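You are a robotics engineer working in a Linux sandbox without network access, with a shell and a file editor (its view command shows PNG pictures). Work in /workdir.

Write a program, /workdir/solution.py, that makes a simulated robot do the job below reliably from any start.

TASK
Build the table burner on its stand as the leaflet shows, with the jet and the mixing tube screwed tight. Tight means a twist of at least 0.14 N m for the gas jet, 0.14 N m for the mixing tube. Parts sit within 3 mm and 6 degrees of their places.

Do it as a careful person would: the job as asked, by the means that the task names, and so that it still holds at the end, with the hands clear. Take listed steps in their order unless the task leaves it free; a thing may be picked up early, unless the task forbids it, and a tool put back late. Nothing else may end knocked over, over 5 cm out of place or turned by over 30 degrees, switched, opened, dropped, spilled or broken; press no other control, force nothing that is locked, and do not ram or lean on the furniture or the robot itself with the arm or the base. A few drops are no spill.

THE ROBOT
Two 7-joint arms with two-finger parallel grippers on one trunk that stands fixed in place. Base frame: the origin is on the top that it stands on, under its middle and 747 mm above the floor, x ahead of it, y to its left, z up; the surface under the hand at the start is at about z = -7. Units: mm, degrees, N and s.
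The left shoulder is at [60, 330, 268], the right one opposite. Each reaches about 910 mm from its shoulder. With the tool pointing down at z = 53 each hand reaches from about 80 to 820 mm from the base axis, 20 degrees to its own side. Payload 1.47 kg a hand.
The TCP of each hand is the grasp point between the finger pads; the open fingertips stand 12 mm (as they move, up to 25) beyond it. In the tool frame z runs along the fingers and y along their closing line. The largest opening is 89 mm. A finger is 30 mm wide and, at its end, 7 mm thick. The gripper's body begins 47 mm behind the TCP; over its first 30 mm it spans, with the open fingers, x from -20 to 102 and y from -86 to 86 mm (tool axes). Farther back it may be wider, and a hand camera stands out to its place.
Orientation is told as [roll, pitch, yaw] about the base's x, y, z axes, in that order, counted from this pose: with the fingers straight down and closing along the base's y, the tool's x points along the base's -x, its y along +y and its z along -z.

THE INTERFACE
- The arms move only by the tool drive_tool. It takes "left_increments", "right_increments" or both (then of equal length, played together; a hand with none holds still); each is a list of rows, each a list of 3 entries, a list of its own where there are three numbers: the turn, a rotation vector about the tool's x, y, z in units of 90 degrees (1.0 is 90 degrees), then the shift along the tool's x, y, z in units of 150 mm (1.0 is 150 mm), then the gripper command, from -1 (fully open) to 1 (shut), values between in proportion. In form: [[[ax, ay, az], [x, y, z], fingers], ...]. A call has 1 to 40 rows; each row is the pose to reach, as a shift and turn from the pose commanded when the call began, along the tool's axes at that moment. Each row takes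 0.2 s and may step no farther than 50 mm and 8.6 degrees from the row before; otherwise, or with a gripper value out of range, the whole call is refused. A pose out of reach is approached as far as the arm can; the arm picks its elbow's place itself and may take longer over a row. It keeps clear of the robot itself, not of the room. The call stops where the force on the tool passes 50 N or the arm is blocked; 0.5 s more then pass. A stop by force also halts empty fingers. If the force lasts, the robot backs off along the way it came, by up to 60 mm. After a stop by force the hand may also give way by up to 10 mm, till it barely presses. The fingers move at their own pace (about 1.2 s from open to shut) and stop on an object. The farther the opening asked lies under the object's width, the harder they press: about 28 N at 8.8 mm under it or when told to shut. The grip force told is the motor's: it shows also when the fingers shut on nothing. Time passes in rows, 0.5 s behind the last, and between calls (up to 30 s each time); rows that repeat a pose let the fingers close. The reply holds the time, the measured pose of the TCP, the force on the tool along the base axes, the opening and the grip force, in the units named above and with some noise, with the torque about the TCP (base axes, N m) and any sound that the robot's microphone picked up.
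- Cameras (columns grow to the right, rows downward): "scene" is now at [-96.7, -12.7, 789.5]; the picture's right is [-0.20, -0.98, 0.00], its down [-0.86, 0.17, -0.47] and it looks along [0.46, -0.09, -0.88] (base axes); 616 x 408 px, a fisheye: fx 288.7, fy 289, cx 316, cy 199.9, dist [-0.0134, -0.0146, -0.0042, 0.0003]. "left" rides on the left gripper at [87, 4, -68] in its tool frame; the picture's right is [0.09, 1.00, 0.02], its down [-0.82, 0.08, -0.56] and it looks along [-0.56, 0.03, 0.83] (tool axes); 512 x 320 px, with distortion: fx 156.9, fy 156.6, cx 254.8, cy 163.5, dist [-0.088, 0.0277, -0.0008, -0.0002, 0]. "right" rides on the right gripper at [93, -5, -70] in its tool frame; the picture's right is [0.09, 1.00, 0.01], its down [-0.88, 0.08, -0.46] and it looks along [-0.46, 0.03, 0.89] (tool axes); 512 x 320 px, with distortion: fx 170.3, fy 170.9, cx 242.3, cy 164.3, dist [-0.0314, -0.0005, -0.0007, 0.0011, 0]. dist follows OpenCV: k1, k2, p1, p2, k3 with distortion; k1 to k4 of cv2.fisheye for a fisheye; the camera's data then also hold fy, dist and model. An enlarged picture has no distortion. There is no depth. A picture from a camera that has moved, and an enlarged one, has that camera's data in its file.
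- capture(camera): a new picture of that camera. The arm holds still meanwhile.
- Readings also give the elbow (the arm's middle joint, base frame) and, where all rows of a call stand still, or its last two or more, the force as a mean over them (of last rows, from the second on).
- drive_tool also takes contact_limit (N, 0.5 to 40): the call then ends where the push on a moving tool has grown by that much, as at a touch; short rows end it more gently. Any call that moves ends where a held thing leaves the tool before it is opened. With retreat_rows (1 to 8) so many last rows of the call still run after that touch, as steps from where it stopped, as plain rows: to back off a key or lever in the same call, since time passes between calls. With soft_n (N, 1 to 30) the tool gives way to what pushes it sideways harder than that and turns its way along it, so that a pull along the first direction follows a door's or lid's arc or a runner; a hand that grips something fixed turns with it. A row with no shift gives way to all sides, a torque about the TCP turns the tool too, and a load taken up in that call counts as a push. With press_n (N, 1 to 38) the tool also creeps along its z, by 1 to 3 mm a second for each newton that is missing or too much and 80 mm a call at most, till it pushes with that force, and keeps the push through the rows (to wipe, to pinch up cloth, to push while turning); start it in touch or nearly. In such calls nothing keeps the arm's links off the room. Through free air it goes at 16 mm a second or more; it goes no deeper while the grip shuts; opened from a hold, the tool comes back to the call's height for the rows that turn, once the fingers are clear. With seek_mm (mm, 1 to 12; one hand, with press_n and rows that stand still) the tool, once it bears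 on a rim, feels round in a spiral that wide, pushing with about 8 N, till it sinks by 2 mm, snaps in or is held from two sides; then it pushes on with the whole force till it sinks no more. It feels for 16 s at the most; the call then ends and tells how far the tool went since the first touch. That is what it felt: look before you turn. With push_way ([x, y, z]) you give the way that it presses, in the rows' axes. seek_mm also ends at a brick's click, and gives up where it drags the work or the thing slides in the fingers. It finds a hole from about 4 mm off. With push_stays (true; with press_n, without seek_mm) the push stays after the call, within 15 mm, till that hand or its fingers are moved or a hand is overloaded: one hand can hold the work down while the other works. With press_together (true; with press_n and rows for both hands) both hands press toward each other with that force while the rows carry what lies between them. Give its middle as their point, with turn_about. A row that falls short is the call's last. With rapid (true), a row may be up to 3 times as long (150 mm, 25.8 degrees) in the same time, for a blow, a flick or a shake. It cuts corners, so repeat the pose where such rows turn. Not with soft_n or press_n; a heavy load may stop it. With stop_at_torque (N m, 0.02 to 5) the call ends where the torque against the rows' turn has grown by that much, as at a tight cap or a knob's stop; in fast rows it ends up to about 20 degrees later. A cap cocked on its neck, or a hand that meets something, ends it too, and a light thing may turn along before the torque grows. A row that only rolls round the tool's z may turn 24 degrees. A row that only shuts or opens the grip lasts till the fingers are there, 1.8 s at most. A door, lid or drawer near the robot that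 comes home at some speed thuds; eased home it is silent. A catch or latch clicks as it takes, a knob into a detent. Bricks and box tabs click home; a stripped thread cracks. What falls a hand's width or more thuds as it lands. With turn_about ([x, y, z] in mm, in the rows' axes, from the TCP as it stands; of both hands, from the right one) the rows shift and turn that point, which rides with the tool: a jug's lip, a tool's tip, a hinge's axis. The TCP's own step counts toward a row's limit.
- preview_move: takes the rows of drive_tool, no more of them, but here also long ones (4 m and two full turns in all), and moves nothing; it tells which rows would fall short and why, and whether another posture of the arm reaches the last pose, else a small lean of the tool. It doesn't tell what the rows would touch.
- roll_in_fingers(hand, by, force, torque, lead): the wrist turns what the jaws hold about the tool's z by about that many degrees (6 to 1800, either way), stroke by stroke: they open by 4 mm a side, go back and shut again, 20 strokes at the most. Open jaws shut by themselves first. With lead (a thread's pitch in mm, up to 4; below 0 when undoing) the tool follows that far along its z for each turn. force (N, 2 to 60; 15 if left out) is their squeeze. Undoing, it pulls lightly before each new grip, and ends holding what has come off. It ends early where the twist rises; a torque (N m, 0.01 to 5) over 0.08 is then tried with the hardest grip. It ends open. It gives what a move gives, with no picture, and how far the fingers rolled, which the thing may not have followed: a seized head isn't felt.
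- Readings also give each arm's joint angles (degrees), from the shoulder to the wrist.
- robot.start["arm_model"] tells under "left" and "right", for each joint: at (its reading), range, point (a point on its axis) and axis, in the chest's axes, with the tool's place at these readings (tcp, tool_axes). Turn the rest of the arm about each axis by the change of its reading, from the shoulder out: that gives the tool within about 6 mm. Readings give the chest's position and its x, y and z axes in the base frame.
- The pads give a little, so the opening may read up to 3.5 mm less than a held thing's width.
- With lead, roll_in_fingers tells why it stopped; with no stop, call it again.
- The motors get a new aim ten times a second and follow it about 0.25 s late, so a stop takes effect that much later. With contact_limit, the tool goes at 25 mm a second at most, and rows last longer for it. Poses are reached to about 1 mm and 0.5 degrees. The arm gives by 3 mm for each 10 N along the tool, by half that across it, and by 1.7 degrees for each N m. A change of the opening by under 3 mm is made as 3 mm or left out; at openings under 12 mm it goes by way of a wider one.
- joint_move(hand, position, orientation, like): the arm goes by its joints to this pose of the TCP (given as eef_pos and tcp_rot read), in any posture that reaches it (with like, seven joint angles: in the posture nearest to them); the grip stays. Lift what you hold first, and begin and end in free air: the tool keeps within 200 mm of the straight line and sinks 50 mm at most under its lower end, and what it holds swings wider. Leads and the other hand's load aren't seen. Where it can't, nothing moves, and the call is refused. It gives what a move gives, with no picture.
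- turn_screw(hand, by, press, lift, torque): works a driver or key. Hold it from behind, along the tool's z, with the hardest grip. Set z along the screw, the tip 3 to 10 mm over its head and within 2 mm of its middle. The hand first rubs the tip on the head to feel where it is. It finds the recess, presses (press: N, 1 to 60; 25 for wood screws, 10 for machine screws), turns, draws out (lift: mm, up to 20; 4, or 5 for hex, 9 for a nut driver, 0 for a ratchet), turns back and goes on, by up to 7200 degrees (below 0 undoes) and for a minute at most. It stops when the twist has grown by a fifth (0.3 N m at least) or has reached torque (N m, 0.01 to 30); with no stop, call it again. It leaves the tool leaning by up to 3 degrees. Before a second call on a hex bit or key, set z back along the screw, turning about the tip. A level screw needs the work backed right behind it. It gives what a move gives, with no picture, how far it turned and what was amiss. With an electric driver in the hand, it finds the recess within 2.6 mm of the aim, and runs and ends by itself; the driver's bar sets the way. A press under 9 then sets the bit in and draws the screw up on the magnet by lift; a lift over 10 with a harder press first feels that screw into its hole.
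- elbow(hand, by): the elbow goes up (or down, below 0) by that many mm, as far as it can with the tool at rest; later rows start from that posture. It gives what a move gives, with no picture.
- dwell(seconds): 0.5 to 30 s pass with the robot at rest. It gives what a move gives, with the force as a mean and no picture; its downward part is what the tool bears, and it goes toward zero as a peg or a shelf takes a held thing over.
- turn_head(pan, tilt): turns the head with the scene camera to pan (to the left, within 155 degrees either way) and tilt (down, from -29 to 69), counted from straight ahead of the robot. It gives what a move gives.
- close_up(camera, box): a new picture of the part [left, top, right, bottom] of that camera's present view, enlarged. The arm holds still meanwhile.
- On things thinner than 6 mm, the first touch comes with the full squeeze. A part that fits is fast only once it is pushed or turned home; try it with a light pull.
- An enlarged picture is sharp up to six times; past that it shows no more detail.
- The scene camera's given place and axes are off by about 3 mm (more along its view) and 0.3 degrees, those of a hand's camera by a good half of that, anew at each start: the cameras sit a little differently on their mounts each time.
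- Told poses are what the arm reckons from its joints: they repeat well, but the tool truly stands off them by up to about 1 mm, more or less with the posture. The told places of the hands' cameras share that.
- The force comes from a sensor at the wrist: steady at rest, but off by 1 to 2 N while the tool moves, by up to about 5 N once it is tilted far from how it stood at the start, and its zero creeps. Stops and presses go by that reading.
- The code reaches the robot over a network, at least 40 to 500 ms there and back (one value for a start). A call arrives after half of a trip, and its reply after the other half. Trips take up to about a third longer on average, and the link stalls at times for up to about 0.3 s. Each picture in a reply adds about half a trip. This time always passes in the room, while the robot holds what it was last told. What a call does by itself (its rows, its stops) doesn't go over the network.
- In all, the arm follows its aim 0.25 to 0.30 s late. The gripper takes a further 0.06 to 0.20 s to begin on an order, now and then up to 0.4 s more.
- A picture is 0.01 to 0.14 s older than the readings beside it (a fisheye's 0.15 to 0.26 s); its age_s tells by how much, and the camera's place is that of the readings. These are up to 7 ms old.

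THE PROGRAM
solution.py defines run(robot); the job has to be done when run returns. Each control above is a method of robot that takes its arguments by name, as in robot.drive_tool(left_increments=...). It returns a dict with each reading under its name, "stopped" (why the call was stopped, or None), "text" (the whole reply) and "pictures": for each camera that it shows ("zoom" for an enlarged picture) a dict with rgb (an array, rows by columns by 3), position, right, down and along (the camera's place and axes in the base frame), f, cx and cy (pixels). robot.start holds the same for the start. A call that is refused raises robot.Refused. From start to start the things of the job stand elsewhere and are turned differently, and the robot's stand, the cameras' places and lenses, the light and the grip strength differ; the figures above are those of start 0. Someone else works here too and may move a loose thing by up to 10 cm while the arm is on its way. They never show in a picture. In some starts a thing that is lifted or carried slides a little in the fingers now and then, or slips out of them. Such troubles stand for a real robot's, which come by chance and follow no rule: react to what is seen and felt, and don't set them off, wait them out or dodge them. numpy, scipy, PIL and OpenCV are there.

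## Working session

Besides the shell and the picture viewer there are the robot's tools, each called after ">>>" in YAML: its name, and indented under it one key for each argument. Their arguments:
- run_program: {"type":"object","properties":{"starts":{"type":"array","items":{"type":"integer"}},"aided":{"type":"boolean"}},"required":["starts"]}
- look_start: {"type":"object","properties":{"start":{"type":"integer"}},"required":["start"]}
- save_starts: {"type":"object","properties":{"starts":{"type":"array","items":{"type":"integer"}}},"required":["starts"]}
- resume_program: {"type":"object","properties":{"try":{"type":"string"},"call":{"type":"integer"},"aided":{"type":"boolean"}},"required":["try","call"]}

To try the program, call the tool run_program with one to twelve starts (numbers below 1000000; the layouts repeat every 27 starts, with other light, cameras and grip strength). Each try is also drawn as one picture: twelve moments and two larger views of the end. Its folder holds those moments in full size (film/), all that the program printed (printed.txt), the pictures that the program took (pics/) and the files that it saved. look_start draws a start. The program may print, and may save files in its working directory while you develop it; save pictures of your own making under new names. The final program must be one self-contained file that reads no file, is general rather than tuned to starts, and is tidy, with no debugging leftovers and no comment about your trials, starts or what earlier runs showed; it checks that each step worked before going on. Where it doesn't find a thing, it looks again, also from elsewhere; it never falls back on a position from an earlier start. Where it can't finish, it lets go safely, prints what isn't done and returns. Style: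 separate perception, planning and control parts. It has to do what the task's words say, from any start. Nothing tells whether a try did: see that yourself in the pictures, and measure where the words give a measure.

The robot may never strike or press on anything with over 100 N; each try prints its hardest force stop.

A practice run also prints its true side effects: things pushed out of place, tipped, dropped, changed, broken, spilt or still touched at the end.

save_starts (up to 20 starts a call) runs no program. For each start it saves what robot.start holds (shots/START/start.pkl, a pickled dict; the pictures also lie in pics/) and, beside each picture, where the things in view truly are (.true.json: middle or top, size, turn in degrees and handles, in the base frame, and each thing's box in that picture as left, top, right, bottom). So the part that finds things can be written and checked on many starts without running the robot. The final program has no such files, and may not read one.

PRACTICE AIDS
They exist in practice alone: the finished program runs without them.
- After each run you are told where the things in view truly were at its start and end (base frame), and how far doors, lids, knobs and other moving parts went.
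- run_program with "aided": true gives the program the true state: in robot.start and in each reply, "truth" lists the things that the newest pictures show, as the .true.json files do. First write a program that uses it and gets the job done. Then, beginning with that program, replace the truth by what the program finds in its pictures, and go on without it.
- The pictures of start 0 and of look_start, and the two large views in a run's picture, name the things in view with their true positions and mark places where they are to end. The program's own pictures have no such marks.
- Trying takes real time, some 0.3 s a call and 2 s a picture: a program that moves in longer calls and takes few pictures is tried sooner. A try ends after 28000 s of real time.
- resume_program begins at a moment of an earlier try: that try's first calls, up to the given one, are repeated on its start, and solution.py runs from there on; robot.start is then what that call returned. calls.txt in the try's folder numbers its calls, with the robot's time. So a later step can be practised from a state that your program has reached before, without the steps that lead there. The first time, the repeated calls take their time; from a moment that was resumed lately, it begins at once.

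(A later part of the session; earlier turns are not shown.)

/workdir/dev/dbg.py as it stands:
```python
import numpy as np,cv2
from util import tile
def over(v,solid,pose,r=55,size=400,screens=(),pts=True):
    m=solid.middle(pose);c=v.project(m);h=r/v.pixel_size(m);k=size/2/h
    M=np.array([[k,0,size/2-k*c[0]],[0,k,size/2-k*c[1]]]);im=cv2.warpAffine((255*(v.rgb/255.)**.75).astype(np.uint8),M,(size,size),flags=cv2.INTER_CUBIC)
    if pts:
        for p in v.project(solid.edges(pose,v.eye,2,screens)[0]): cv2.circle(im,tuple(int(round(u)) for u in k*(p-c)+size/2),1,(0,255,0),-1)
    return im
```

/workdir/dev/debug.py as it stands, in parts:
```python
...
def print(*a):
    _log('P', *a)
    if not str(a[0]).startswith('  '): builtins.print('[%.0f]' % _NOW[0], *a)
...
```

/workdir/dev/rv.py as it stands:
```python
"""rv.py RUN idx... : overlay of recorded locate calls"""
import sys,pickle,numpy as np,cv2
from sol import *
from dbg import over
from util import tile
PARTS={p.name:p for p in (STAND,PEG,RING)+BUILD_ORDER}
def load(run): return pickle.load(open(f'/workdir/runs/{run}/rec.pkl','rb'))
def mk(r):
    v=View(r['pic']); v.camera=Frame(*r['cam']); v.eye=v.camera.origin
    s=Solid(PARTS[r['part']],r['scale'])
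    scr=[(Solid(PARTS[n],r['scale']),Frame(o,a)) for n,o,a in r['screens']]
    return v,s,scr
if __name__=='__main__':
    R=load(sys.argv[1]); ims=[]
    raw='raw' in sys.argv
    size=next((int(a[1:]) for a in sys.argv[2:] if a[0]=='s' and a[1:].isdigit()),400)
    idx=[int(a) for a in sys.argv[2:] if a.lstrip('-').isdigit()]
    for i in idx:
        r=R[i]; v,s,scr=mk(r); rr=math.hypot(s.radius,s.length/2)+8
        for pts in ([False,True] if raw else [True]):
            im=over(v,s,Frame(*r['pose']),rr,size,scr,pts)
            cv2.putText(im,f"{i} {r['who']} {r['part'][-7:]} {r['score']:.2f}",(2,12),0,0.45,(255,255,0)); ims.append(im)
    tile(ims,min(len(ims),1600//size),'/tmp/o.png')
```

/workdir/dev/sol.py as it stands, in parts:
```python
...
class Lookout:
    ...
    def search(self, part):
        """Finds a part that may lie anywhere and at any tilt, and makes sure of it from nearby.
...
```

View /tmp/o.png

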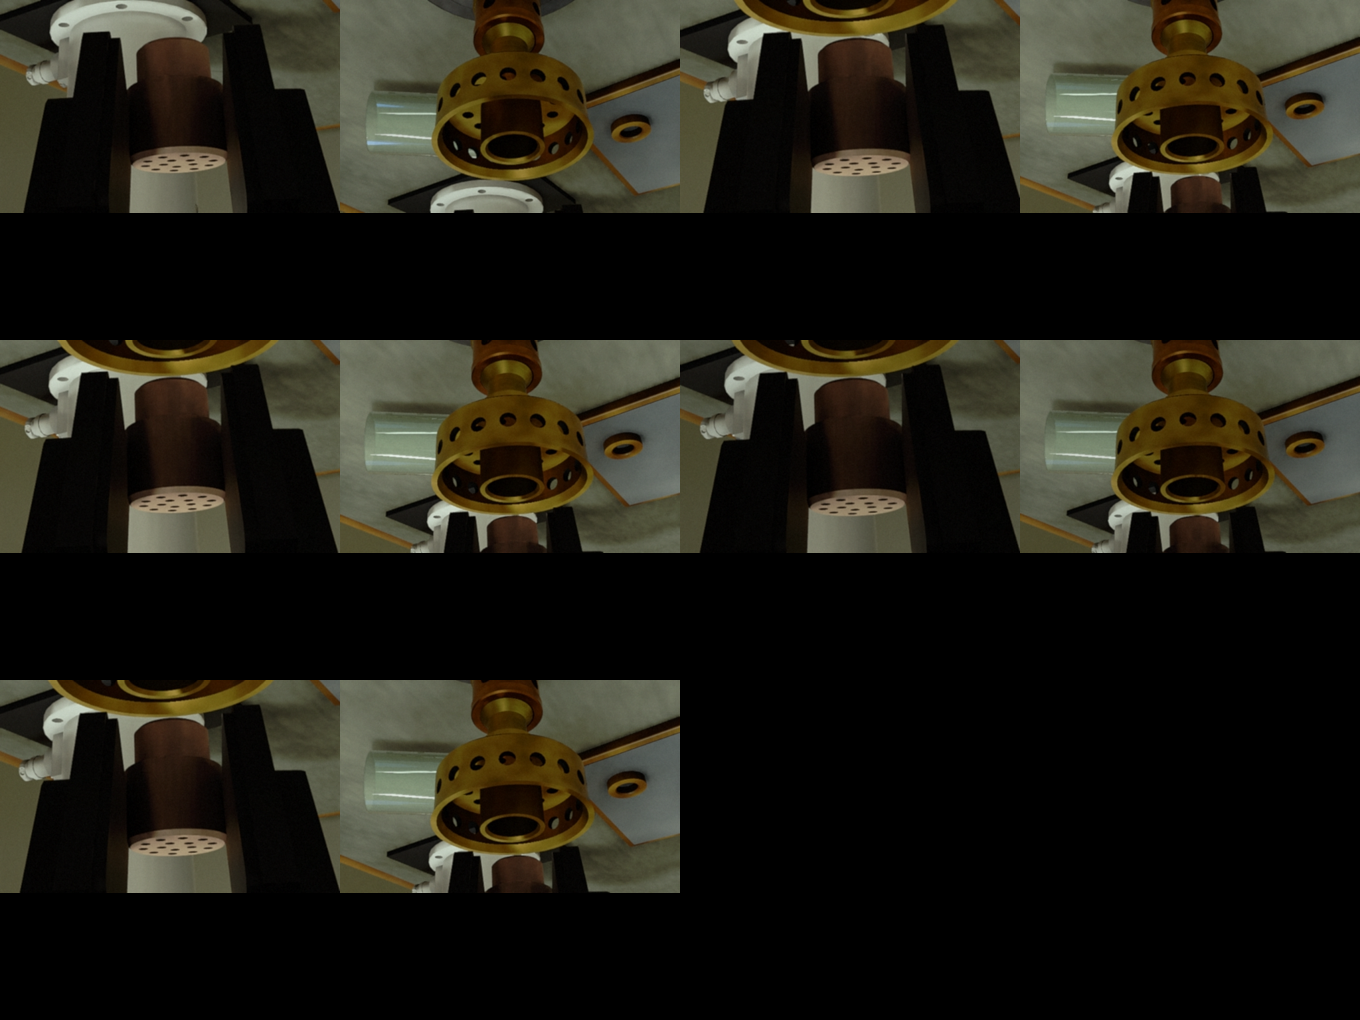

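>>> run_program:
  starts: [124,116,126,127,128,129,130,131]
  aided: true

```text
start 124: the program ran to its end; ended at 797 s after 348 calls; force stops 0; side effects: none; picture: runs/024_start124/film.png
truly, at the start (base frame, mm): burner stand middle [260.0, -64.0, 19.0], turned 64.0 degrees; air shutter middle [368.0, 240.0, 13.0], turned -28.0 degrees; pierced gallery middle [320.0, 305.0, 21.0], turned -50.0 degrees; clay burner head middle [307.0, -234.0, 16.0], turned -143.0 degrees; tall mantle middle [427.0, -306.0, 19.0], turned -10.0 degrees; glass chimney middle [139.0, -161.0, 17.0], turned -130.0 degrees; gas jet middle [351.0, 119.0, 4.0], turned 118.0 degrees; mixing tube middle [482.0, 183.0, 10.0], turned 57.0 degrees; table burner parts board middle [368.0, 256.0, 4.0], turned -91.0 degrees; table burner parts board middle [302.0, -315.0, 3.0], turned -91.0 degrees; table burner leaflet middle [597.0, -49.0, 123.0], turned -93.0 degrees
truly, at the end (base frame, mm): burner stand middle [260.0, -64.0, 19.0], turned 64.0 degrees; air shutter middle [260.0, -64.0, 68.0], turned -39.0 degrees; pierced gallery middle [260.0, -64.0, 110.0], turned -50.0 degrees; clay burner head middle [260.0, -65.0, 130.0], turned -152.0 degrees; tall mantle middle [266.0, -61.0, 160.0], turned 29.0 degrees; glass chimney middle [260.0, -65.0, 163.0], turned -39.0 degrees; gas jet middle [260.0, -64.0, 46.0], turned -128.0 degrees; mixing tube middle [260.0, -64.0, 78.0], turned -129.0 degrees; table burner parts board middle [302.0, -315.0, 3.0], turned -91.0 degrees; table burner parts board middle [368.0, 256.0, 5.0], turned -91.0 degrees
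[660] Setback: the tall mantle does not sit right.
[797] The burner is built.
real 790 s, cpu 82 s, sim 797 s

start 116: the program ran to its end; ended at 652 s after 324 calls; force stops 0; side effects: none; picture: runs/024_start116/film.png
truly, at the start (base frame, mm): burner stand middle [343.0, -63.0, 24.0], turned 161.0 degrees; air shutter middle [291.0, 208.0, 18.0], turned -145.0 degrees; pierced gallery middle [382.0, 337.0, 26.0], turned 19.0 degrees; clay burner head middle [455.0, -213.0, 11.0], turned 83.0 degrees; tall mantle middle [412.0, -421.0, 34.0], turned 54.0 degrees; glass chimney middle [437.0, -342.0, 62.0], turned -88.0 degrees; gas jet middle [281.0, 157.0, 19.0], turned 169.0 degrees; mixing tube middle [473.0, 291.0, 11.0], turned -142.0 degrees; table burner parts board middle [321.0, 240.0, 10.0], turned -82.0 degrees; table burner leaflet middle [613.0, -22.0, 135.0], turned -84.0 degrees; table burner parts board middle [386.0, -356.0, 8.0], turned -91.0 degrees
truly, at the end (base frame, mm): burner stand middle [343.0, -63.0, 24.0], turned 161.0 degrees; air shutter middle [344.0, -63.0, 75.0], turned -109.0 degrees; pierced gallery middle [343.0, -63.0, 117.0], turned -11.0 degrees; clay burner head middle [344.0, -63.0, 137.0], turned 113.0 degrees; tall mantle middle [344.0, -63.0, 166.0], turned 92.0 degrees; glass chimney middle [344.0, -63.0, 170.0], turned -48.0 degrees; gas jet middle [343.0, -63.0, 52.0], turned 15.0 degrees; mixing tube middle [343.0, -63.0, 85.0], turned 162.0 degrees; table burner parts board middle [386.0, -356.0, 8.0], turned -91.0 degrees; table burner parts board middle [321.0, 240.0, 10.0], turned -82.0 degrees
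[652] The burner is built.
real 704 s, cpu 77 s, sim 652 s

start 126: the program ran to its end; ended at 743 s after 348 calls; force stops 0; side effects: none; picture: runs/024_start126/film.png
truly, at the start (base frame, mm): burner stand middle [186.0, 111.0, 20.0], turned 166.0 degrees; air shutter middle [185.0, 226.0, 4.0], turned 76.0 degrees; pierced gallery middle [344.0, 308.0, 22.0], turned -28.0 degrees; clay burner head middle [275.0, -185.0, 17.0], turned 32.0 degrees; tall mantle middle [254.0, -99.0, 31.0], turned 107.0 degrees; glass chimney middle [359.0, -223.0, 61.0], turned -74.0 degrees; gas jet middle [206.0, 301.0, 14.0], turned 90.0 degrees; mixing tube middle [419.0, 432.0, 6.0], turned -43.0 degrees; table burner leaflet middle [524.0, 127.0, 133.0], turned -85.0 degrees; table burner parts board middle [237.0, 376.0, 5.0], turned -85.0 degrees; table burner parts board middle [277.0, -184.0, 2.0], turned -96.0 degrees
truly, at the end (base frame, mm): burner stand middle [183.0, 11.0, 20.0], turned 165.0 degrees; air shutter middle [182.0, 12.0, 74.0], turned 51.0 degrees; pierced gallery middle [183.0, 12.0, 120.0], turned -58.0 degrees; tall mantle middle [182.0, 11.0, 173.0], turned 97.0 degrees; glass chimney middle [182.0, 12.0, 177.0], turned -35.0 degrees; gas jet middle [183.0, 11.0, 50.0], turned 5.0 degrees; mixing tube middle [183.0, 11.0, 85.0], turned 141.0 degrees; table burner parts board middle [237.0, 376.0, 5.0], turned -85.0 degrees; table burner parts board middle [277.0, -184.0, 2.0], turned -96.0 degrees
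[42] Setback: the left hand's camera has too few views of the stand.
[743] The burner is built.
real 772 s, cpu 104 s, sim 743 s

start 127: the program ran to its end; ended at 694 s after 355 calls; force stops 0; side effects: none; picture: runs/024_start127/film.png
truly, at the start (base frame, mm): burner stand middle [314.0, -39.0, 23.0], turned 39.0 degrees; air shutter middle [304.0, 261.0, 17.0], turned 80.0 degrees; pierced gallery middle [361.0, 336.0, 25.0], turned 52.0 degrees; clay burner head middle [390.0, -231.0, 20.0], turned 17.0 degrees; tall mantle middle [277.0, -334.0, 32.0], turned 151.0 degrees; glass chimney middle [388.0, -65.0, 22.0], turned -25.0 degrees; gas jet middle [259.0, 177.0, 8.0], turned 150.0 degrees; mixing tube middle [392.0, 252.0, 19.0], turned -140.0 degrees; table burner leaflet middle [587.0, 3.0, 136.0], turned -88.0 degrees; table burner parts board middle [328.0, 322.0, 9.0], turned -96.0 degrees; table burner parts board middle [347.0, -248.0, 7.0], turned -92.0 degrees
truly, at the end (base frame, mm): burner stand middle [314.0, -39.0, 23.0], turned 39.0 degrees; air shutter middle [314.0, -39.0, 71.0], turned 104.0 degrees; pierced gallery middle [314.0, -39.0, 112.0], turned -7.0 degrees; clay burner head middle [315.0, -38.0, 132.0], turned 57.0 degrees; tall mantle middle [315.0, -38.0, 160.0], turned -160.0 degrees; glass chimney middle [315.0, -39.0, 164.0], turned -176.0 degrees; gas jet middle [314.0, -39.0, 49.0], turned -134.0 degrees; mixing tube middle [314.0, -39.0, 81.0], turned 103.0 degrees; table burner parts board middle [328.0, 322.0, 9.0], turned -96.0 degrees; table burner parts board middle [347.0, -248.0, 7.0], turned -92.0 degrees
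[90] Setback: the gas jet has moved.
[694] The burner is built.
real 704 s, cpu 90 s, sim 694 s

start 128: the program ran to its end; ended at 580 s after 299 calls; force stops 0; side effects: none; picture: runs/024_start128/film.png
truly, at the start (base frame, mm): burner stand middle [253.0, 10.0, 23.0], turned -60.0 degrees; air shutter middle [238.0, 175.0, 7.0], turned -113.0 degrees; pierced gallery middle [337.0, 369.0, 25.0], turned -64.0 degrees; clay burner head middle [241.0, -335.0, 20.0], turned -80.0 degrees; tall mantle middle [206.0, -194.0, 33.0], turned 161.0 degrees; glass chimney middle [335.0, -300.0, 61.0], turned -19.0 degrees; gas jet middle [258.0, 241.0, 18.0], turned 89.0 degrees; mixing tube middle [401.0, 407.0, 9.0], turned 53.0 degrees; table burner leaflet middle [506.0, -34.0, 130.0], turned -100.0 degrees; table burner parts board middle [278.0, 315.0, 8.0], turned -108.0 degrees; table burner parts board middle [243.0, -283.0, 6.0], turned -87.0 degrees
truly, at the end (base frame, mm): burner stand middle [253.0, 10.0, 23.0], turned -60.0 degrees; air shutter middle [253.0, 10.0, 74.0], turned -118.0 degrees; pierced gallery middle [253.0, 10.0, 118.0], turned -135.0 degrees; clay burner head middle [253.0, 9.0, 138.0], turned -72.0 degrees; tall mantle middle [253.0, 9.0, 168.0], turned 158.0 degrees; glass chimney middle [253.0, 9.0, 172.0], turned 11.0 degrees; gas jet middle [253.0, 10.0, 51.0], turned 160.0 degrees; mixing tube middle [253.0, 10.0, 85.0], turned 152.0 degrees; table burner parts board middle [278.0, 315.0, 8.0], turned -108.0 degrees; table burner parts board middle [243.0, -283.0, 6.0], turned -87.0 degrees
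[580] The burner is built.
real 611 s, cpu 59 s, sim 580 s

start 129: the program ran to its end; ended at 791 s after 327 calls; force stops 0; side effects: none; picture: runs/024_start129/film.png
truly, at the start (base frame, mm): burner stand middle [297.0, -72.0, 25.0], turned -62.0 degrees; air shutter middle [334.0, 103.0, 8.0], turned -86.0 degrees; pierced gallery middle [363.0, 354.0, 27.0], turned -157.0 degrees; clay burner head middle [240.0, -294.0, 22.0], turned -4.0 degrees; tall mantle middle [305.0, -324.0, 36.0], turned -128.0 degrees; glass chimney middle [393.0, -221.0, 67.0], turned -1.0 degrees; gas jet middle [228.0, 155.0, 19.0], turned 141.0 degrees; mixing tube middle [373.0, 147.0, 9.0], turned -107.0 degrees; table burner parts board middle [297.0, 270.0, 9.0], turned -82.0 degrees; table burner leaflet middle [551.0, -39.0, 122.0], turned -88.0 degrees; table burner parts board middle [311.0, -298.0, 7.0], turned -91.0 degrees
truly, at the end (base frame, mm): burner stand middle [296.0, -72.0, 25.0], turned -62.0 degrees; air shutter middle [297.0, -71.0, 81.0], turned -104.0 degrees; pierced gallery middle [297.0, -72.0, 128.0], turned 173.0 degrees; clay burner head middle [297.0, -72.0, 151.0], turned 15.0 degrees; tall mantle middle [298.0, -72.0, 183.0], turned -138.0 degrees; glass chimney middle [297.0, -71.0, 187.0], turned 19.0 degrees; gas jet middle [296.0, -72.0, 56.0], turned 109.0 degrees; mixing tube middle [297.0, -72.0, 92.0], turned 166.0 degrees; table burner parts board middle [311.0, -298.0, 7.0], turned -91.0 degrees; table burner parts board middle [297.0, 270.0, 9.0], turned -82.0 degrees
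[790] The burner is built.
real 773 s, cpu 77 s, sim 790 s

start 130: the program ran to its end; ended at 640 s after 318 calls; force stops 0; side effects: none; picture: runs/024_start130/film.png
truly, at the start (base frame, mm): burner stand middle [234.0, -6.0, 27.0], turned 127.0 degrees; air shutter middle [325.0, 258.0, 20.0], turned 102.0 degrees; pierced gallery middle [405.0, 414.0, 29.0], turned 133.0 degrees; clay burner head middle [172.0, -187.0, 23.0], turned 16.0 degrees; tall mantle middle [206.0, -299.0, 37.0], turned -151.0 degrees; glass chimney middle [301.0, -216.0, 69.0], turned -26.0 degrees; gas jet middle [279.0, 212.0, 21.0], turned -108.0 degrees; mixing tube middle [294.0, 378.0, 22.0], turned 109.0 degrees; table burner leaflet middle [534.0, -68.0, 128.0], turned -93.0 degrees; table burner parts board middle [323.0, 312.0, 11.0], turned -91.0 degrees; table burner parts board middle [247.0, -268.0, 8.0], turned -85.0 degrees
truly, at the end (base frame, mm): burner stand middle [234.0, -6.0, 27.0], turned 127.0 degrees; air shutter middle [234.0, -5.0, 83.0], turned 98.0 degrees; pierced gallery middle [234.0, -6.0, 130.0], turned 64.0 degrees; tall mantle middle [234.0, -6.0, 185.0], turned -175.0 degrees; glass chimney middle [234.0, -7.0, 189.0], turned -6.0 degrees; gas jet middle [234.0, -6.0, 58.0], turned 87.0 degrees; mixing tube middle [234.0, -6.0, 94.0], turned -172.0 degrees; table burner parts board middle [323.0, 312.0, 11.0], turned -91.0 degrees; table burner parts board middle [247.0, -268.0, 8.0], turned -85.0 degrees
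[640] The burner is built.
real 701 s, cpu 93 s, sim 640 s

start 131: the program ran to its end; ended at 631 s after 297 calls; force stops 0; side effects: none; picture: runs/024_start131/film.png
truly, at the start (base frame, mm): burner stand middle [373.0, -86.0, 20.0], turned -32.0 degrees; air shutter middle [346.0, 63.0, 3.0], turned 41.0 degrees; pierced gallery middle [419.0, 138.0, 22.0], turned 39.0 degrees; clay burner head middle [277.0, -341.0, 17.0], turned 123.0 degrees; tall mantle middle [453.0, -378.0, 31.0], turned -24.0 degrees; glass chimney middle [389.0, -293.0, 62.0], turned 2.0 degrees; gas jet middle [285.0, 185.0, 14.0], turned 127.0 degrees; mixing tube middle [445.0, 195.0, 11.0], turned -35.0 degrees; table burner parts board middle [382.0, -390.0, 2.0], turned -82.0 degrees; table burner parts board middle [322.0, 203.0, 4.0], turned -82.0 degrees; table burner leaflet middle [644.0, -80.0, 115.0], turned -84.0 degrees
truly, at the end (base frame, mm): burner stand middle [373.0, -86.0, 20.0], turned -32.0 degrees; air shutter middle [374.0, -86.0, 76.0], turned 18.0 degrees; pierced gallery middle [374.0, -86.0, 122.0], turned 29.0 degrees; clay burner head middle [374.0, -85.0, 145.0], turned 174.0 degrees; tall mantle middle [375.0, -85.0, 176.0], turned 36.0 degrees; glass chimney middle [375.0, -86.0, 181.0], turned 22.0 degrees; gas jet middle [373.0, -86.0, 51.0], turned -117.0 degrees; mixing tube middle [373.0, -86.0, 87.0], turned 20.0 degrees; table burner parts board middle [382.0, -390.0, 2.0], turned -82.0 degrees; table burner parts board middle [322.0, 203.0, 4.0], turned -82.0 degrees
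[631] The burner is built.
real 653 s, cpu 62 s, sim 631 s
```

```bash
cd /workdir/runs/024_start124; n=$(grep -n "GRASPS tall mantle" log.txt | head -1 | cut -d: -f1); tail -n +$n log.txt | grep -v "FIND\|CARRIED" | cut -c1-200 | head -130
```

```text
[ 614]  GRASPS tall mantle 32 0.2s right cost 4.3 w 28.6 slant 0 lean 0 camup -0.0 fit True [ 0.    0.   27.13]
[ 618]   . joint r  [426.5, -307.5, 122.1] [0.1, -0.1, 170.0] F [0.4, -0.3, -0.1] w 66.9 0.1 q [  4 -10   0 147   0  43  14] dq 0
[ 620]  LOC61 inspect tall mantle score 0.82 foot [ 427.65 -306.64   -5.29] d [1.35 0.41 1.41] az 16 tilt 0.3 dang 0.3
[ 620]  ANY 0.81 [ 427.65 -306.64   -5.28] az 15 tilt 0.3
[ 623]   . drive r  [427.9, -305.8, 84.2] [0.0, 0.0, 169.9] F [0.4, 0.0, -0.4] w 40.6 0.0 
[ 623]  LOC62 inspect tall mantle score 0.76 foot [ 427.34 -306.5    -5.81] d [-0.29  0.13 -0.52] az 10 tilt 0.4 dang 0.4
[ 623]  ANY 0.76 [ 427.34 -306.5    -5.8 ] az 10 tilt 0.4
[ 628]   . drive r {'contact_limit': 4} [427.4, -306.5, 21.0] [0.0, 0.0, 169.9] F [0.4, -0.1, -0.2] w 40.6 0.2 
[ 630]   . drive r  [427.5, -306.5, 21.2] [0.0, 0.0, 170.2] F [0.5, 0.0, -0.2] w 28.5 17.2 
[ 630]   T tall mantle [427.0, -307.0, 19.0] tilt 0
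[ 632]   . drive r  [426.6, -306.4, 71.2] [0.0, 0.0, 170.2] F [0.4, -0.3, -1.0] w 28.5 16.9 
[ 632]   T tall mantle [427.0, -306.0, 69.0] tilt 0
[ 637]   . drive r  [375.1, -159.9, 207.9] [-0.1, 0.0, -169.8] F [0.4, 0.0, -0.6] w 28.5 16.5 
[ 637]   T tall mantle [375.0, -160.0, 206.0] tilt 0
[ 637]  SWING-LOADED [-12.  -0.  11.  -0.   4.   0.  -4.] dist 0
[ 638]   . joint r  [375.2, -160.2, 207.7] [-0.1, 0.0, -169.9] F [0.4, 0.0, -0.8] w 28.5 17.1 q [ 28 -20   0 141   0  60  18] dq 0
[ 638]   T tall mantle [375.0, -160.0, 205.0] tilt 0
[ 642]   . drive r  [259.2, -64.4, 202.0] [0.1, 0.0, -150.4] F [0.4, 0.1, -0.7] w 28.5 16.8 
[ 642]   T tall mantle [259.0, -64.0, 200.0] tilt 0
[ 642]  SWING-LOADED [-13.  -1.  12.  -0.   6.   0.  -5.] dist 1
[ 643]   . joint r  [259.5, -64.4, 202.1] [0.1, 0.0, -150.4] F [0.5, -0.3, -0.8] w 28.5 16.6 q [ 51 -25   2 146   1  60  23] dq 2
[ 645]  LOC63 <genexpr> tall mantle score 0.61 foot [258.54 -64.55 174.44] d [-1.11 -0.25 -1.05] az -169 tilt 0.2 dang 0.2
[ 645]  LOC64 <genexpr> tall mantle score 0.61 foot [258.54 -64.55 174.42] d [-1.14 -0.26  8.93] az -166 tilt 0.3 dang 0.3
[ 645]  INHAND [-0.91 -0.39 27.86] [ -0.23   0.02 -57.3 ]
[ 645]  LOC65 inspect_mouth clay burner head score 0.84 foot [260.47 -64.21 118.81] d [0.62 0.33 0.72] az 56 tilt 0.2 dang 0.2
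[ 648]   . drive r  [261.9, -64.4, 182.5] [0.1, 0.0, -150.4] F [0.4, -0.3, -0.3] w 28.5 16.7 
[ 648]   T tall mantle [261.0, -64.0, 180.0] tilt 0
[ 648]  LOC66 <genexpr> tall mantle score 0.60 foot [260.87 -64.59 154.94] d [0.14 0.14 0.3 ] az 54 tilt 0.4 dang 0.6
[ 648]  LOC67 <genexpr> tall mantle score 0.60 foot [260.83 -64.61 154.52] d [-0.43 -0.16  9.88] az -165 tilt 1.0 dang 0.8
[ 648]  INHAND [-0.99 -0.39 27.56] [  0.4   -0.09 -57.3 ]
[ 648]  LOC68 inspect_mouth clay burner head score 0.70 foot [261.1  -63.87 119.72] d [1.25 0.69 1.62] az 61 tilt 0.3 dang 0.3
[ 651]   . drive r  [261.7, -63.1, 174.5] [-0.3, 0.2, -149.9] F [0.5, -0.2, -0.4] w 28.5 16.6 
[ 651]   T tall mantle [262.0, -63.0, 172.0] tilt 0
[ 653]   . drive r {'contact_limit': 3} [262.0, -63.7, 167.7] [-0.3, 0.2, -150.4] F [0.2, -0.3, -0.3] w 28.5 16.9  stopped in row 10 (right hand): TOUCH; the commanded pose now lies on the row's line,
[ 653]   T tall mantle [263.0, -63.0, 165.0] tilt 6
[ 656]   . drive r {'contact_limit': 5} [261.7, -64.1, 162.4] [-0.3, 0.3, -150.4] F [0.3, -0.1, -0.1] w 28.5 16.5  stopped in row 9 (right hand): TOUCH; the commanded pose now lies on the row's line, 
[ 656]   T clay burner head [260.0, -65.0, 130.0] tilt 0
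[ 656]   T tall mantle [266.0, -61.0, 160.0] tilt 18
[ 658]   . drive r  [261.6, -64.0, 162.4] [-0.1, 0.7, -150.4] F [0.3, -0.1, -0.2] w 40.6 0.1 
[ 658]   T pierced gallery [260.0, -64.0, 110.0] tilt 0
[ 660]   . drive r  [261.7, -63.8, 253.0] [-0.1, 0.7, -150.4] F [0.3, -0.2, -0.4] w 40.6 0.0 
[ 660]  LOC69 inspect_seat tall mantle score 0.44 foot [262.6  -64.03 129.38] d [ 2.42  0.73 -5.39] az 141 tilt 0.9 dang 0.9
[ 660] P Setback: the tall mantle does not sit right.
[ 666]   . drive r  [261.4, -64.2, 302.8] [-0.1, 0.7, -150.4] F [0.4, -0.5, -0.3] w 40.6 0.1 
[ 669]   . joint r  [325.1, -485.9, 321.0] [-0.2, -1.9, 161.1] F [0.5, -0.1, -0.3] w 40.6 0.1 q [ 32 -48 -40 128 -28  93  20] dq 4
[ 675]   . joint r  [283.9, -48.6, 252.0] [0.0, 0.2, -150.2] F [0.3, -0.1, -0.1] w 40.6 0.0 q [ 50 -22   1 135   0  67  21] dq 1
[ 677]  LOC70 review_burner burner stand score 0.73 foot [260.23 -64.67  -6.91] d [ 0.31 -0.19 -0.21] az -150 tilt 0.1 dang 0.1
[ 677]  LOC71 inspect_seat tall mantle score 0.48 foot [261.9  -63.32 131.11] d [ 2.37  1.05 -3.67] az -23 tilt 1.8 dang 1.8
[ 680]   . joint r  [324.8, -488.5, 321.4] [-0.4, -2.0, 161.9] F [0.4, 0.0, -0.2] w 40.6 0.0 q [ 32 -48 -41 128 -28  93  19] dq 3
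[ 680]  GRASPS glass chimney 9 5.7s left cost 5.2 w 47.3 slant 79 lean 12 camup -0.2 fit False [-78.1    0.    25.85]
[ 691]   . joint l  [432.8, 139.3, 384.9] [-5.6, 4.9, -155.5] F [-0.4, 0.9, -0.4] w 32.6 0.1 q [ 55 -10 -21 101 -11  91  59] dq 1
[ 694]   . joint l  [178.8, -192.5, 119.5] [0.0, -11.8, 139.1] F [-0.6, 0.6, 0.0] w 32.6 0.1 q [73 26  2 98  6 65 31] dq 2
[ 695]  LOC72 inspect glass chimney score 0.47 foot [  99.07 -126.74   16.44] d [-0.92  0.42  0.9 ] az -40 tilt 90.5 dang 0.4
[ 695]  ANY 0.47 [ 178.75 -194.65   15.36] az 140 tilt 89.4
[ 700]   . drive l  [168.7, -188.7, 80.2] [0.3, -12.2, 139.6] F [-0.4, 0.3, 0.3] w 59.5 0.0 
[ 701]   . drive l  [169.8, -187.1, 80.1] [-0.1, -11.8, 139.7] F [-0.6, 0.4, 0.0] w 59.5 0.1 
[ 701]  LOC73 inspect glass chimney score 0.56 foot [  99.02 -126.53   16.61] d [-0.05  0.21  0.13] az -40 tilt 90.6 dang 0.0
[ 701]  ANY 0.56 [ 178.73 -194.45   15.51] az 140 tilt 89.5
[ 706]   . drive l {'contact_limit': 4} [161.1, -179.5, 25.5] [-0.1, -11.9, 139.6] F [-0.2, 0.9, 0.0] w 59.5 0.1 
[ 708]   . drive l  [161.2, -179.5, 25.7] [0.0, -11.9, 139.7] F [-0.1, 0.8, 0.0] w 46.1 16.7 
[ 710]   . drive l  [161.6, -179.4, 75.2] [0.0, -12.4, 139.6] F [-0.6, 0.4, -0.9] w 46.1 16.1 
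[ 710]   T glass chimney [140.0, -161.0, 67.0] tilt 89
[ 714]   . drive l  [161.1, -180.1, 236.2] [0.0, -12.2, 139.6] F [-0.3, 0.8, -1.2] w 46.1 16.0 
[ 714]   T glass chimney [139.0, -162.0, 228.0] tilt 90
[ 721]   . drive l  [375.6, 85.2, 279.8] [-38.3, 7.1, -148.0] F [0.0, 0.9, -0.8] w 46.1 16.4 
[ 721]   T glass chimney [350.0, 80.0, 266.0] tilt 106
[ 721]   T glass chimney [349.0, 79.0, 266.0] tilt 106
[ 723]   . drive l  [386.1, 126.0, 291.5] [-41.2, 13.2, -139.5] F [0.3, 1.0, -0.7] w 46.1 16.7 
[ 723]   T glass chimney [362.0, 118.0, 276.0] tilt 112
[ 729]   . drive l  [380.1, 419.5, 126.4] [-19.4, 75.1, -62.1] F [0.7, -0.2, -0.2] w 46.1 16.1 
[ 729]   T glass chimney [373.0, 422.0, 98.0] tilt 175
[ 731]   . drive l  [367.2, 443.7, 120.5] [0.1, 78.7, -39.9] F [0.8, 0.0, -0.1] w 46.1 16.3 
[ 731]   T glass chimney [361.0, 449.0, 92.0] tilt 179
[ 732]  LOC74 <genexpr> glass chimney score 0.66 foot [359.42 449.36  39.32] d [ 0.19 -0.77  0.33] az -29 tilt 0.7 dang 0.7
[ 732]  LOC75 <genexpr> glass chimney score 0.54 foot [359.21 449.73  36.15] d [-0.23 -0.2   7.16] az -20 tilt 0.4 dang 0.4
[ 732]  LOC76 <genexpr> glass chimney score 0.42 foot [358.86 450.77  30.28] d [-0.85  1.6  11.29] az 80 tilt 0.7 dang 0.7
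[ 732]  LOC77 <genexpr> glass chimney score 0.35 foot [358.66 451.21  26.63] d [-0.89  0.83 17.64] az -65 tilt 0.7 dang 0.7
[ 732]  INHAND [-77.7   -0.64  25.45] [ 56.04   0.14 -11.93]
[ 737]   . drive l {'contact_limit': 4} [367.2, 444.4, 79.1] [-0.3, 77.9, -40.3] F [0.5, -0.2, 0.0] w 46.1 16.5 
[ 737]   T glass chimney [361.0, 450.0, 51.0] tilt 180
[ 740]   . drive l {'contact_limit': 3} [367.1, 444.6, 74.7] [-0.4, 78.0, -40.4] F [0.3, -0.2, 1.7] w 46.1 16.2  stopped in row 9 (left hand): TOUCH; the commanded pose now lies on the row's line, as 
[ 740]   T glass chimney [361.0, 450.0, 46.0] tilt 180
[ 741]   . drive l  [367.1, 444.6, 74.7] [-0.4, 78.0, -40.4] F [0.7, 0.0, 1.0] w 59.5 0.1 
[ 744]   . drive l  [419.7, 400.8, 89.0] [-0.4, 77.9, -40.4] F [0.2, 0.2, 0.7] w 59.5 0.1 
[ 744]  GRASPS glass chimney 36 0.2s left cost 2.8 w 47.3 slant 0 lean 0 camup -0.0 fit True [ 0.    0.   89.71]
[ 746]   . joint l  [420.2, 413.3, 151.8] [-29.2, 25.3, -60.1] F [-0.5, 0.4, 0.6] w 59.5 0.1 q [ 11  17 -20 110  -5  90 118] dq 0
[ 748]   . joint l  [359.6, 449.4, 176.9] [0.1, 0.2, -60.2] F [-0.5, 0.4, -0.3] w 59.5 0.1 q [-22 -26   1 150   0  55  98] dq 0
[ 749]  LOC78 inspect glass chimney score 0.68 foot [361.75 450.2   -7.9 ] d [ 1.37 -0.03 -1.31] az -126 tilt 0.6 dang 0.6
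[ 749]  ANY 0.68 [361.75 450.21  -7.89] az -127 tilt 0.6
[ 752]   . drive l  [361.8, 450.3, 134.5] [-0.3, -0.2, -59.7] F [-0.6, 0.5, -0.4] w 59.5 0.1 
[ 752]  LOC79 inspect glass chimney score 0.70 foot [361.28 449.92  -7.11] d [-0.5  -0.04  0.79] az -150 tilt 0.4 dang 0.4
[ 752]  ANY 0.70 [361.28 449.92  -7.12] az -150 tilt 0.4
[ 757]   . drive l {'contact_limit': 4} [361.1, 449.7, 82.1] [0.2, 0.0, -60.2] F [-0.4, 0.6, 0.0] w 59.5 0.0 
[ 759]   . drive l  [361.2, 449.7, 82.3] [0.3, 0.0, -60.2] F [-0.5, 0.5, 0.1] w 46.4 16.6 
[ 761]   . drive l  [361.3, 449.3, 132.2] [0.3, 0.0, -60.2] F [-0.3, 0.9, -0.9] w 46.4 16.7 
[ 761]   T glass chimney [361.0, 449.0, 97.0] tilt 180
[ 761]   T glass chimney [361.0, 449.0, 96.0] tilt 180
[ 767]   . drive l  [417.0, 135.8, 242.2] [0.3, 0.0, -119.2] F [-0.5, 0.6, -0.6] w 46.4 17.0 
[ 767]   T glass chimney [417.0, 136.0, 206.0] tilt 180
[ 773]   . drive l  [259.9, -64.6, 320.1] [0.0, -0.2, -160.3] F [-0.3, 0.2, -1.1] w 46.4 16.1 
[ 773]   T glass chimney [260.0, -64.0, 284.0] tilt 180
[ 773]  SWING-LOADED [-42.  -2.  38.  -0.   6.   1.  -5.] dist 1
[ 774]   . joint l  [260.4, -64.8, 319.9] [0.1, -0.2, -160.3] F [-0.7, 0.5, -0.9] w 46.4 16.6 q [ 60  -7   3 110   1  77  82] dq 3
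[ 774]   T glass chimney [260.0, -65.0, 284.0] tilt 180
[ 776]  LOC80 <genexpr> glass chimney score 0.57 foot [260.1  -65.07 230.81] d [-0.32 -0.19 -0.07] az 129 tilt 0.4 dang 0.5
[ 776]  LOC81 <genexpr> glass chimney score 0.54 foot [257.39 -66.22 230.33] d [-1.84 -0.76  9.42] az 40 tilt 1.4 dang 1.3
[ 776]  LOC82 <genexpr> glass chimney score 0.32 foot [252.63 -67.26 212.9 ] d [-8.92 -3.9   1.98] az -137 tilt 2.0 dang 2.2
[ 776]  LOC83 <genexpr> glass chimney score 0.30 foot [247.31 -69.15 203.06] d [-6.75 -2.37  1.76] az 19 tilt 7.1 dang 6.9
[ 776]  INHAND [ 0.03  0.03 89.29] [ -0.32  -0.24 -57.3 ]
[ 776]  LOC84 inspect_mouth pierced gallery score 0.86 foot [260.87 -65.05  92.83] d [ 0.49 -0.35 -0.5 ] az 168 tilt 0.5 dang 0.5
[ 781]   . drive l  [261.4, -65.2, 228.4] [0.1, -0.2, -160.3] F [-0.2, 0.6, -0.8] w 46.4 16.5 
[ 781]   T glass chimney [261.0, -65.0, 193.0] tilt 180
[ 781]  LOC85 <genexpr> glass chimney score 0.60 foot [261.06 -64.9  139.22] d [-0.29  0.25  0.11] az -171 tilt 0.4 dang 0.4
[ 781]  LOC86 <genexpr> glass chimney score 0.60 foot [261.06 -64.93 139.21] d [-0.3   0.24 10.1 ] az -173 tilt 0.4 dang 0.4
[ 781]  LOC87 <genexpr> glass chimney score 0.42 foot [267.14 -63.79 129.14] d [-2.28 -1.3   9.27] az -162 tilt 9.7 dang 9.6
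[ 781]  LOC88 <genexpr> glass chimney score 0.36 foot [263.09 -64.54 119.55] d [-3.   -1.33 10.15] az -158 tilt 6.0 dang 5.9
[ 781]  INHAND [ 0.09 -0.52 89.19] [ -0.6    0.01 -57.3 ]
[ 781]  LOC89 inspect_mouth pierced gallery score 0.70 foot [260.51 -64.6   92.83] d [ 0.03  0.11 -0.5 ] az 171 tilt 0.8 dang 0.8
[ 784]   . drive l  [261.1, -64.8, 220.9] [-0.4, -0.5, -160.3] F [-0.5, 0.5, -0.7] w 46.4 16.6 
[ 784]   T glass chimney [261.0, -64.0, 185.0] tilt 179
[ 790]   . drive l {'contact_limit': 3} [260.8, -65.0, 198.7] [0.0, -0.7, -160.3] F [-0.7, 1.0, 0.3] w 46.4 16.3  stopped in row 27 (left hand): TOUCH; the commanded pose now lies on the row's line, a
[ 790]   T pierced gallery [260.0, -64.0, 110.0] tilt 1
[ 790]   T clay burner head [260.0, -65.0, 130.0] tilt 1
[ 790]   T tall mantle [267.0, -61.0, 160.0] tilt 19
[ 790]   T glass chimney [261.0, -65.0, 163.0] tilt 179
[ 792]   . drive l  [260.8, -65.0, 198.6] [0.0, -0.7, -160.3] F [-0.6, 0.9, -0.4] w 59.2 0.1 
[ 792]   T pierced gallery [260.0, -64.0, 110.0] tilt 0
[ 792]   T clay burner head [260.0, -65.0, 130.0] tilt 0
[ 792]   T tall mantle [266.0, -61.0, 160.0] tilt 18
[ 792]   T glass chimney [260.0, -65.0, 163.0] tilt 180
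```

```bash
cd /workdir/dev; cat > st1.py <<'E'
import glob,re,collections,numpy as np
np.set_printoptions(precision=2,suppress=True,linewidth=200)
S=collections.defaultdict(list)
for f in sorted(glob.glob('../runs/0[12]*/log.txt')):
    run=f.split('/')[2]
    if int(run[:3])<19: continue
    for l in open(f):
        m=re.search(r'LOC(\d+) (inspect_seat|inspect_mouth) (.*) score (\S+) foot \[.*?\] d \[(.*?)\] az \S+ tilt (\S+)',l)
        if m: S[m[2],m[3]].append((float(m[4]),*map(float,m[5].split()),float(m[6]),run,m[1]))
for k in sorted(S):
    a=np.array([x[:5] for x in S[k]]);ok=a[:,0]>0.4
    print(k,len(a),'score',np.histogram(a[:,0],[0,.3,.35,.4,.45,.5,.55,.6,.7,1])[0],'z',np.percentile(a[ok,3],(0,2,16,50,84,98,100)),'xy',np.percentile(np.hypot(a[ok,1],a[ok,2]),(50,98,100)),'tilt',np.percentile(a[ok,4],(50,98,100)))
    if k[0]=='inspect_seat': print('    ',[(x[5],x[6],x[0],x[3]) for x in S[k] if .4<x[0]<.55][:14])
E
python3 st1.py
```

```text
('inspect_mouth', 'burner stand') 115 score [ 0  0  0  0  0  5 26 75  9] z [-0.49 -0.34 -0.17  0.06  0.24  0.43  0.54] xy [0.26 1.05 2.72] tilt [0.2  0.57 0.6 ]
('inspect_mouth', 'clay burner head') 135 score [  0   0   0   0   0   0   0   8 127] z [-1.05 -0.51  0.07  0.3   1.15  1.44  1.62] xy [1.04 1.9  3.02] tilt [0.2  0.63 0.9 ]
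('inspect_mouth', 'gas jet') 112 score [  0   0   0   0   0   0   0   0 112] z [-0.85  0.06  0.14  0.25  0.9   1.2   1.33] xy [0.37 1.55 2.81] tilt [0.2 0.8 1. ]
('inspect_mouth', 'mixing tube') 221 score [  0   0   0   0   0   0   0   2 219] z [-0.95 -0.81 -0.11  0.1   0.68  1.07  1.76] xy [0.4  1.26 3.07] tilt [0.2  0.66 0.7 ]
('inspect_mouth', 'pierced gallery') 221 score [  0   0   0   0   0   0   2  46 173] z [-1.43 -1.23 -0.74 -0.44 -0.1   0.32  0.58] xy [0.58 1.84 3.01] tilt [0.4  2.46 3.1 ]
('inspect_seat', 'air shutter') 67 score [ 0  0  0  0  0  0  1  2 64] z [-18.51 -14.46   0.31   0.78   1.36   2.11   3.14] xy [0.75 1.79 1.92] tilt [0.3  3.07 6.7 ]
     []
('inspect_seat', 'clay burner head') 89 score [ 0  1  6  3  0  0  2  6 71] z [-9.49 -7.32  0.48  2.2   3.11  3.54 10.33] xy [1.93 7.01 8.19] tilt [0.5  3.12 4.8 ]
     [('021_start103', '151', 0.41, 10.33), ('022_start102', '95', 0.43, -9.49)]
('inspect_seat', 'gas jet') 195 score [  0   0   0   0   0   4   8   0 183] z [-11.81  -9.52   0.76   3.83   4.96   5.91   6.4 ] xy [0.51 2.67 3.15] tilt [0.3  2.42 4.7 ]
     [('019_start74', '13', 0.54, -6.67), ('022_start102', '13', 0.53, -8.28), ('022_start102', '19', 0.53, -8.29), ('022_start111', '14', 0.5, -7.62)]
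('inspect_seat', 'glass chimney') 75 score [23  0  0  0  0  0  3 14 35] z [-3.63 -3.58 -2.37 -1.59 -0.8   0.24  0.75] xy [0.78 2.18 3.82] tilt [0.4 1.  1.4]
     []
('inspect_seat', 'mixing tube') 189 score [ 15   0   0   0   0   0   0   0 174] z [-0.97 -0.52  0.19  3.5   4.47  5.38  6.27] xy [0.45 1.43 2.98] tilt [0.2 0.6 0.6]
     []
('inspect_seat', 'pierced gallery') 82 score [ 9  0  0  0  0  6  3  2 62] z [-1.34 -1.16 -0.79 -0.54 -0.15  0.23  0.35] xy [0.57 1.21 2.91] tilt [0.3  4.46 4.5 ]
     [('021_start103', '131', 0.54, 0.09), ('021_start103', '139', 0.53, 0.14), ('021_start103', '144', 0.52, -0.79), ('021_start103', '149', 0.54, 0.11), ('021_start103', '152', 0.54, 0.12), ('021_start103', '155', 0.54, -0.13)]
('inspect_seat', 'tall mantle') 94 score [16  0  0  1  1  0  0  1 75] z [-5.39 -2.47 -0.78 -0.24  0.44  1.57  1.68] xy [1.32 4.37 6.33] tilt [0.4 2.9 5. ]
     [('024_start124', '69', 0.44, -5.39), ('024_start124', '71', 0.48, -3.67)]
```

```bash
cd /workdir/dev; python3 rv.py ../runs/024_start124 65 66 68 69 71 89 s420
```

```text
(no output)
```

View /tmp/o.png

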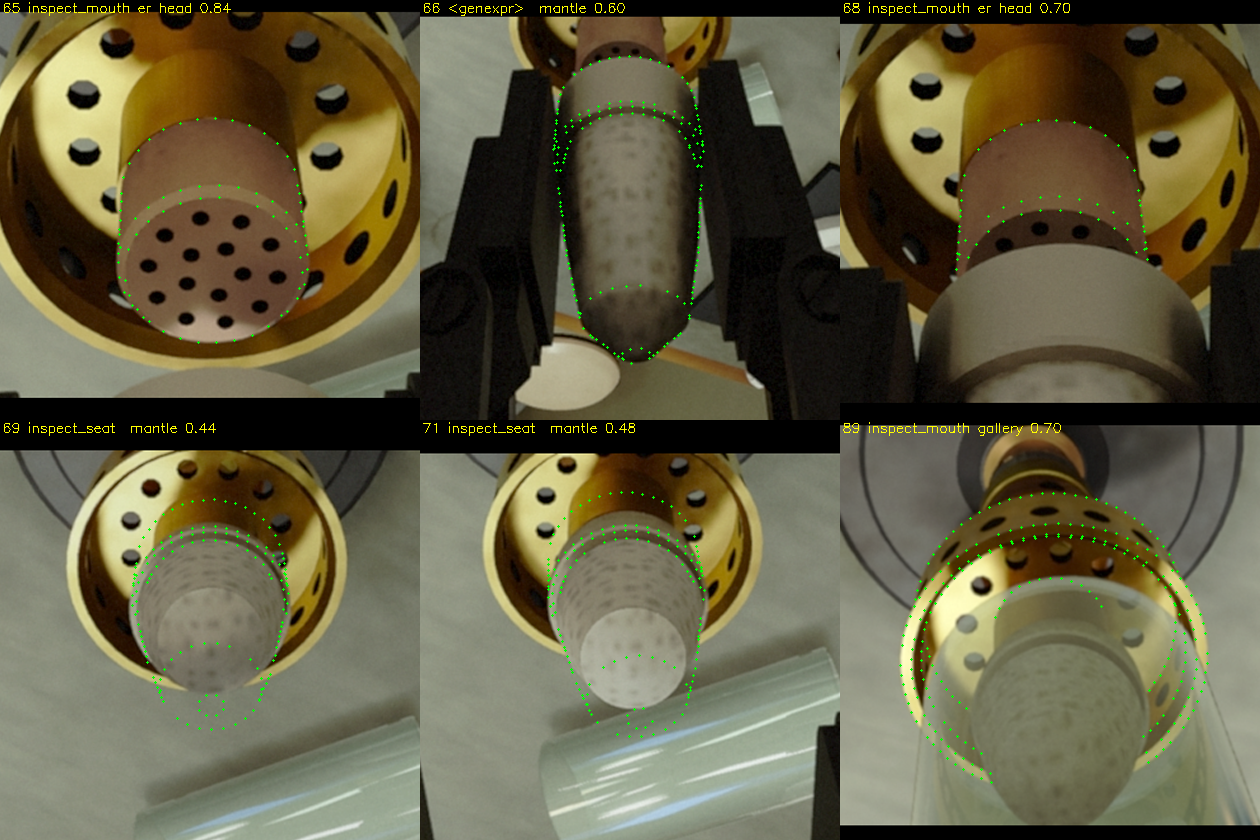

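```bash
cd /workdir/dev; export OMP_NUM_THREADS=1 OPENBLAS_NUM_THREADS=1; cat rv.py; cat > st2.py <<'E'
import glob,re,collections,numpy as np
S=collections.defaultdict(list)
for f in sorted(glob.glob('../runs/0[12]*/log.txt')):
    run=f.split('/')[2]
    if int(run[:3])<18: continue
    part=None;seq=[];z0=None
    for l in open(f):
        m=re.search(r'<genexpr> (.*) score',l)
        if m: part=m[1]
        if 'inspect_mouth' in l: mouth=True
        m=re.search(r"\. drive . (\{.*?\})? \[(.*?)\]",l)
        if m and part and locals().get('mouth'):
            z=float(m[2].split(',')[2])
            if m[1] and ': 3' in m[1]: seq.append([round(zl-z,1)])
            elif m[1] and ': 5' in m[1]: seq[-1].append(round(zl-z,1))
            zl=z
        if ('inspect_seat' in l or 'Setback' in l):
            if seq: S[part].append((run,seq))
            seq=[];part=None;mouth=False
for p,v in S.items():
    print(p,len(v),'clean',sum(len(s)==1==len(s[0]) for r,s in v),[(r[1:3]+'_'+r[9:],s) for r,s in v if not len(s)==1==len(s[0])][:16])
E
python3 st2.py
```

```text
"""rv.py RUN idx... : overlay of recorded locate calls"""
import sys,pickle,numpy as np,cv2
from sol import *
from dbg import over
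from util import tile
PARTS={p.name:p for p in (STAND,PEG,RING)+BUILD_ORDER}
def load(run): return pickle.load(open(f'/workdir/runs/{run}/rec.pkl','rb'))
def mk(r):
    v=View(r['pic']); v.camera=Frame(*r['cam']); v.eye=v.camera.origin
    s=Solid(PARTS[r['part']],r['scale'])
    scr=[(Solid(PARTS[n],r['scale']),Frame(o,a)) for n,o,a in r['screens']]
    return v,s,scr
if __name__=='__main__':
    R=load(sys.argv[1]); ims=[]
    raw='raw' in sys.argv
    size=next((int(a[1:]) for a in sys.argv[2:] if a[0]=='s' and a[1:].isdigit()),400)
    idx=[int(a) for a in sys.argv[2:] if a.lstrip('-').isdigit()]
    for i in idx:
        r=R[i]; v,s,scr=mk(r); rr=math.hypot(s.radius,s.length/2)+8
        for pts in ([False,True] if raw else [True]):
            im=over(v,s,Frame(*r['pose']),rr,size,scr,pts)
            cv2.putText(im,f"{i} {r['who']} {r['part'][-7:]} {r['score']:.2f}",(2,12),0,0.45,(255,255,0)); ims.append(im)
    tile(ims,min(len(ims),1600//size),'/tmp/o.png')
gas jet 44 clean 41 [('20_86', [[5.9, 2.2]]), ('21_100', [[5.3, 0.3], [7.8]]), ('24_127', [[5.9, 0.4], [7.7]])]
mixing tube 44 clean 41 [('21_94', [[5.3, 0.4]]), ('21_98', [[4.5, 2.3]]), ('22_112', [[6.4, 2.7]])]
air shutter 44 clean 43 [('21_96', [[39.9, 15.9]])]
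pierced gallery 44 clean 40 [('20_81', [[4.9, 15.4]]), ('20_83', [[4.9, 14.5]]), ('22_97', [[5.4, 13.2]]), ('24_127', [[6.1, 12.4]])]
clay burner head 44 clean 43 [('21_99', [[7.4, 8.0]])]
tall mantle 45 clean 15 [('20_83', [[6.3, 7.7]]), ('20_84', [[5.6, 2.1], [12.8]]), ('20_85', [[5.6, 6.9]]), ('20_86', [[5.0, 2.0], [5.9, 6.0]]), ('20_87', [[6.8, 0.8], [7.0, -0.2], [6.0, -0.2]]), ('20_87', [[5.9, 2.3], [6.5, 1.6], [6.5, 7.1]]), ('20_88', [[7.0, 0.3], [14.3]]), ('20_90', [[8.1, 0.2], [7.4, 0.0], [6.7, -0.1]]), ('20_90', [[7.6, 6.6]]), ('20_91', [[6.8, 0.1], [6.1, 0.3], [6.5, 7.3]]), ('21_101', [[5.7, 6.8]]), ('21_92', [[7.8, 0.3], [14.7]]), ('21_93', [[6.3, 0.4], [13.4]]), ('21_95', [[7.3, 7.3]]), ('21_97', [[5.8, 1.6], [6.3, 6.6]]), ('21_98', [[6.9, 6.0]])]
glass chimney 43 clean 37 [('21_103', [[9.7, 0.4], [10.5, 0.0], [10.2, 0.0], [10.1, 0.1], [10.1, 0.2]]), ('21_105', [[8.8, 14.3]]), ('21_93', [[9.2, 14.0]]), ('22_107', [[7.9, 15.8]]), ('22_109', [[9.2, 0.2]]), ('22_111', [[8.6, 0.2], [23.1]])]
```

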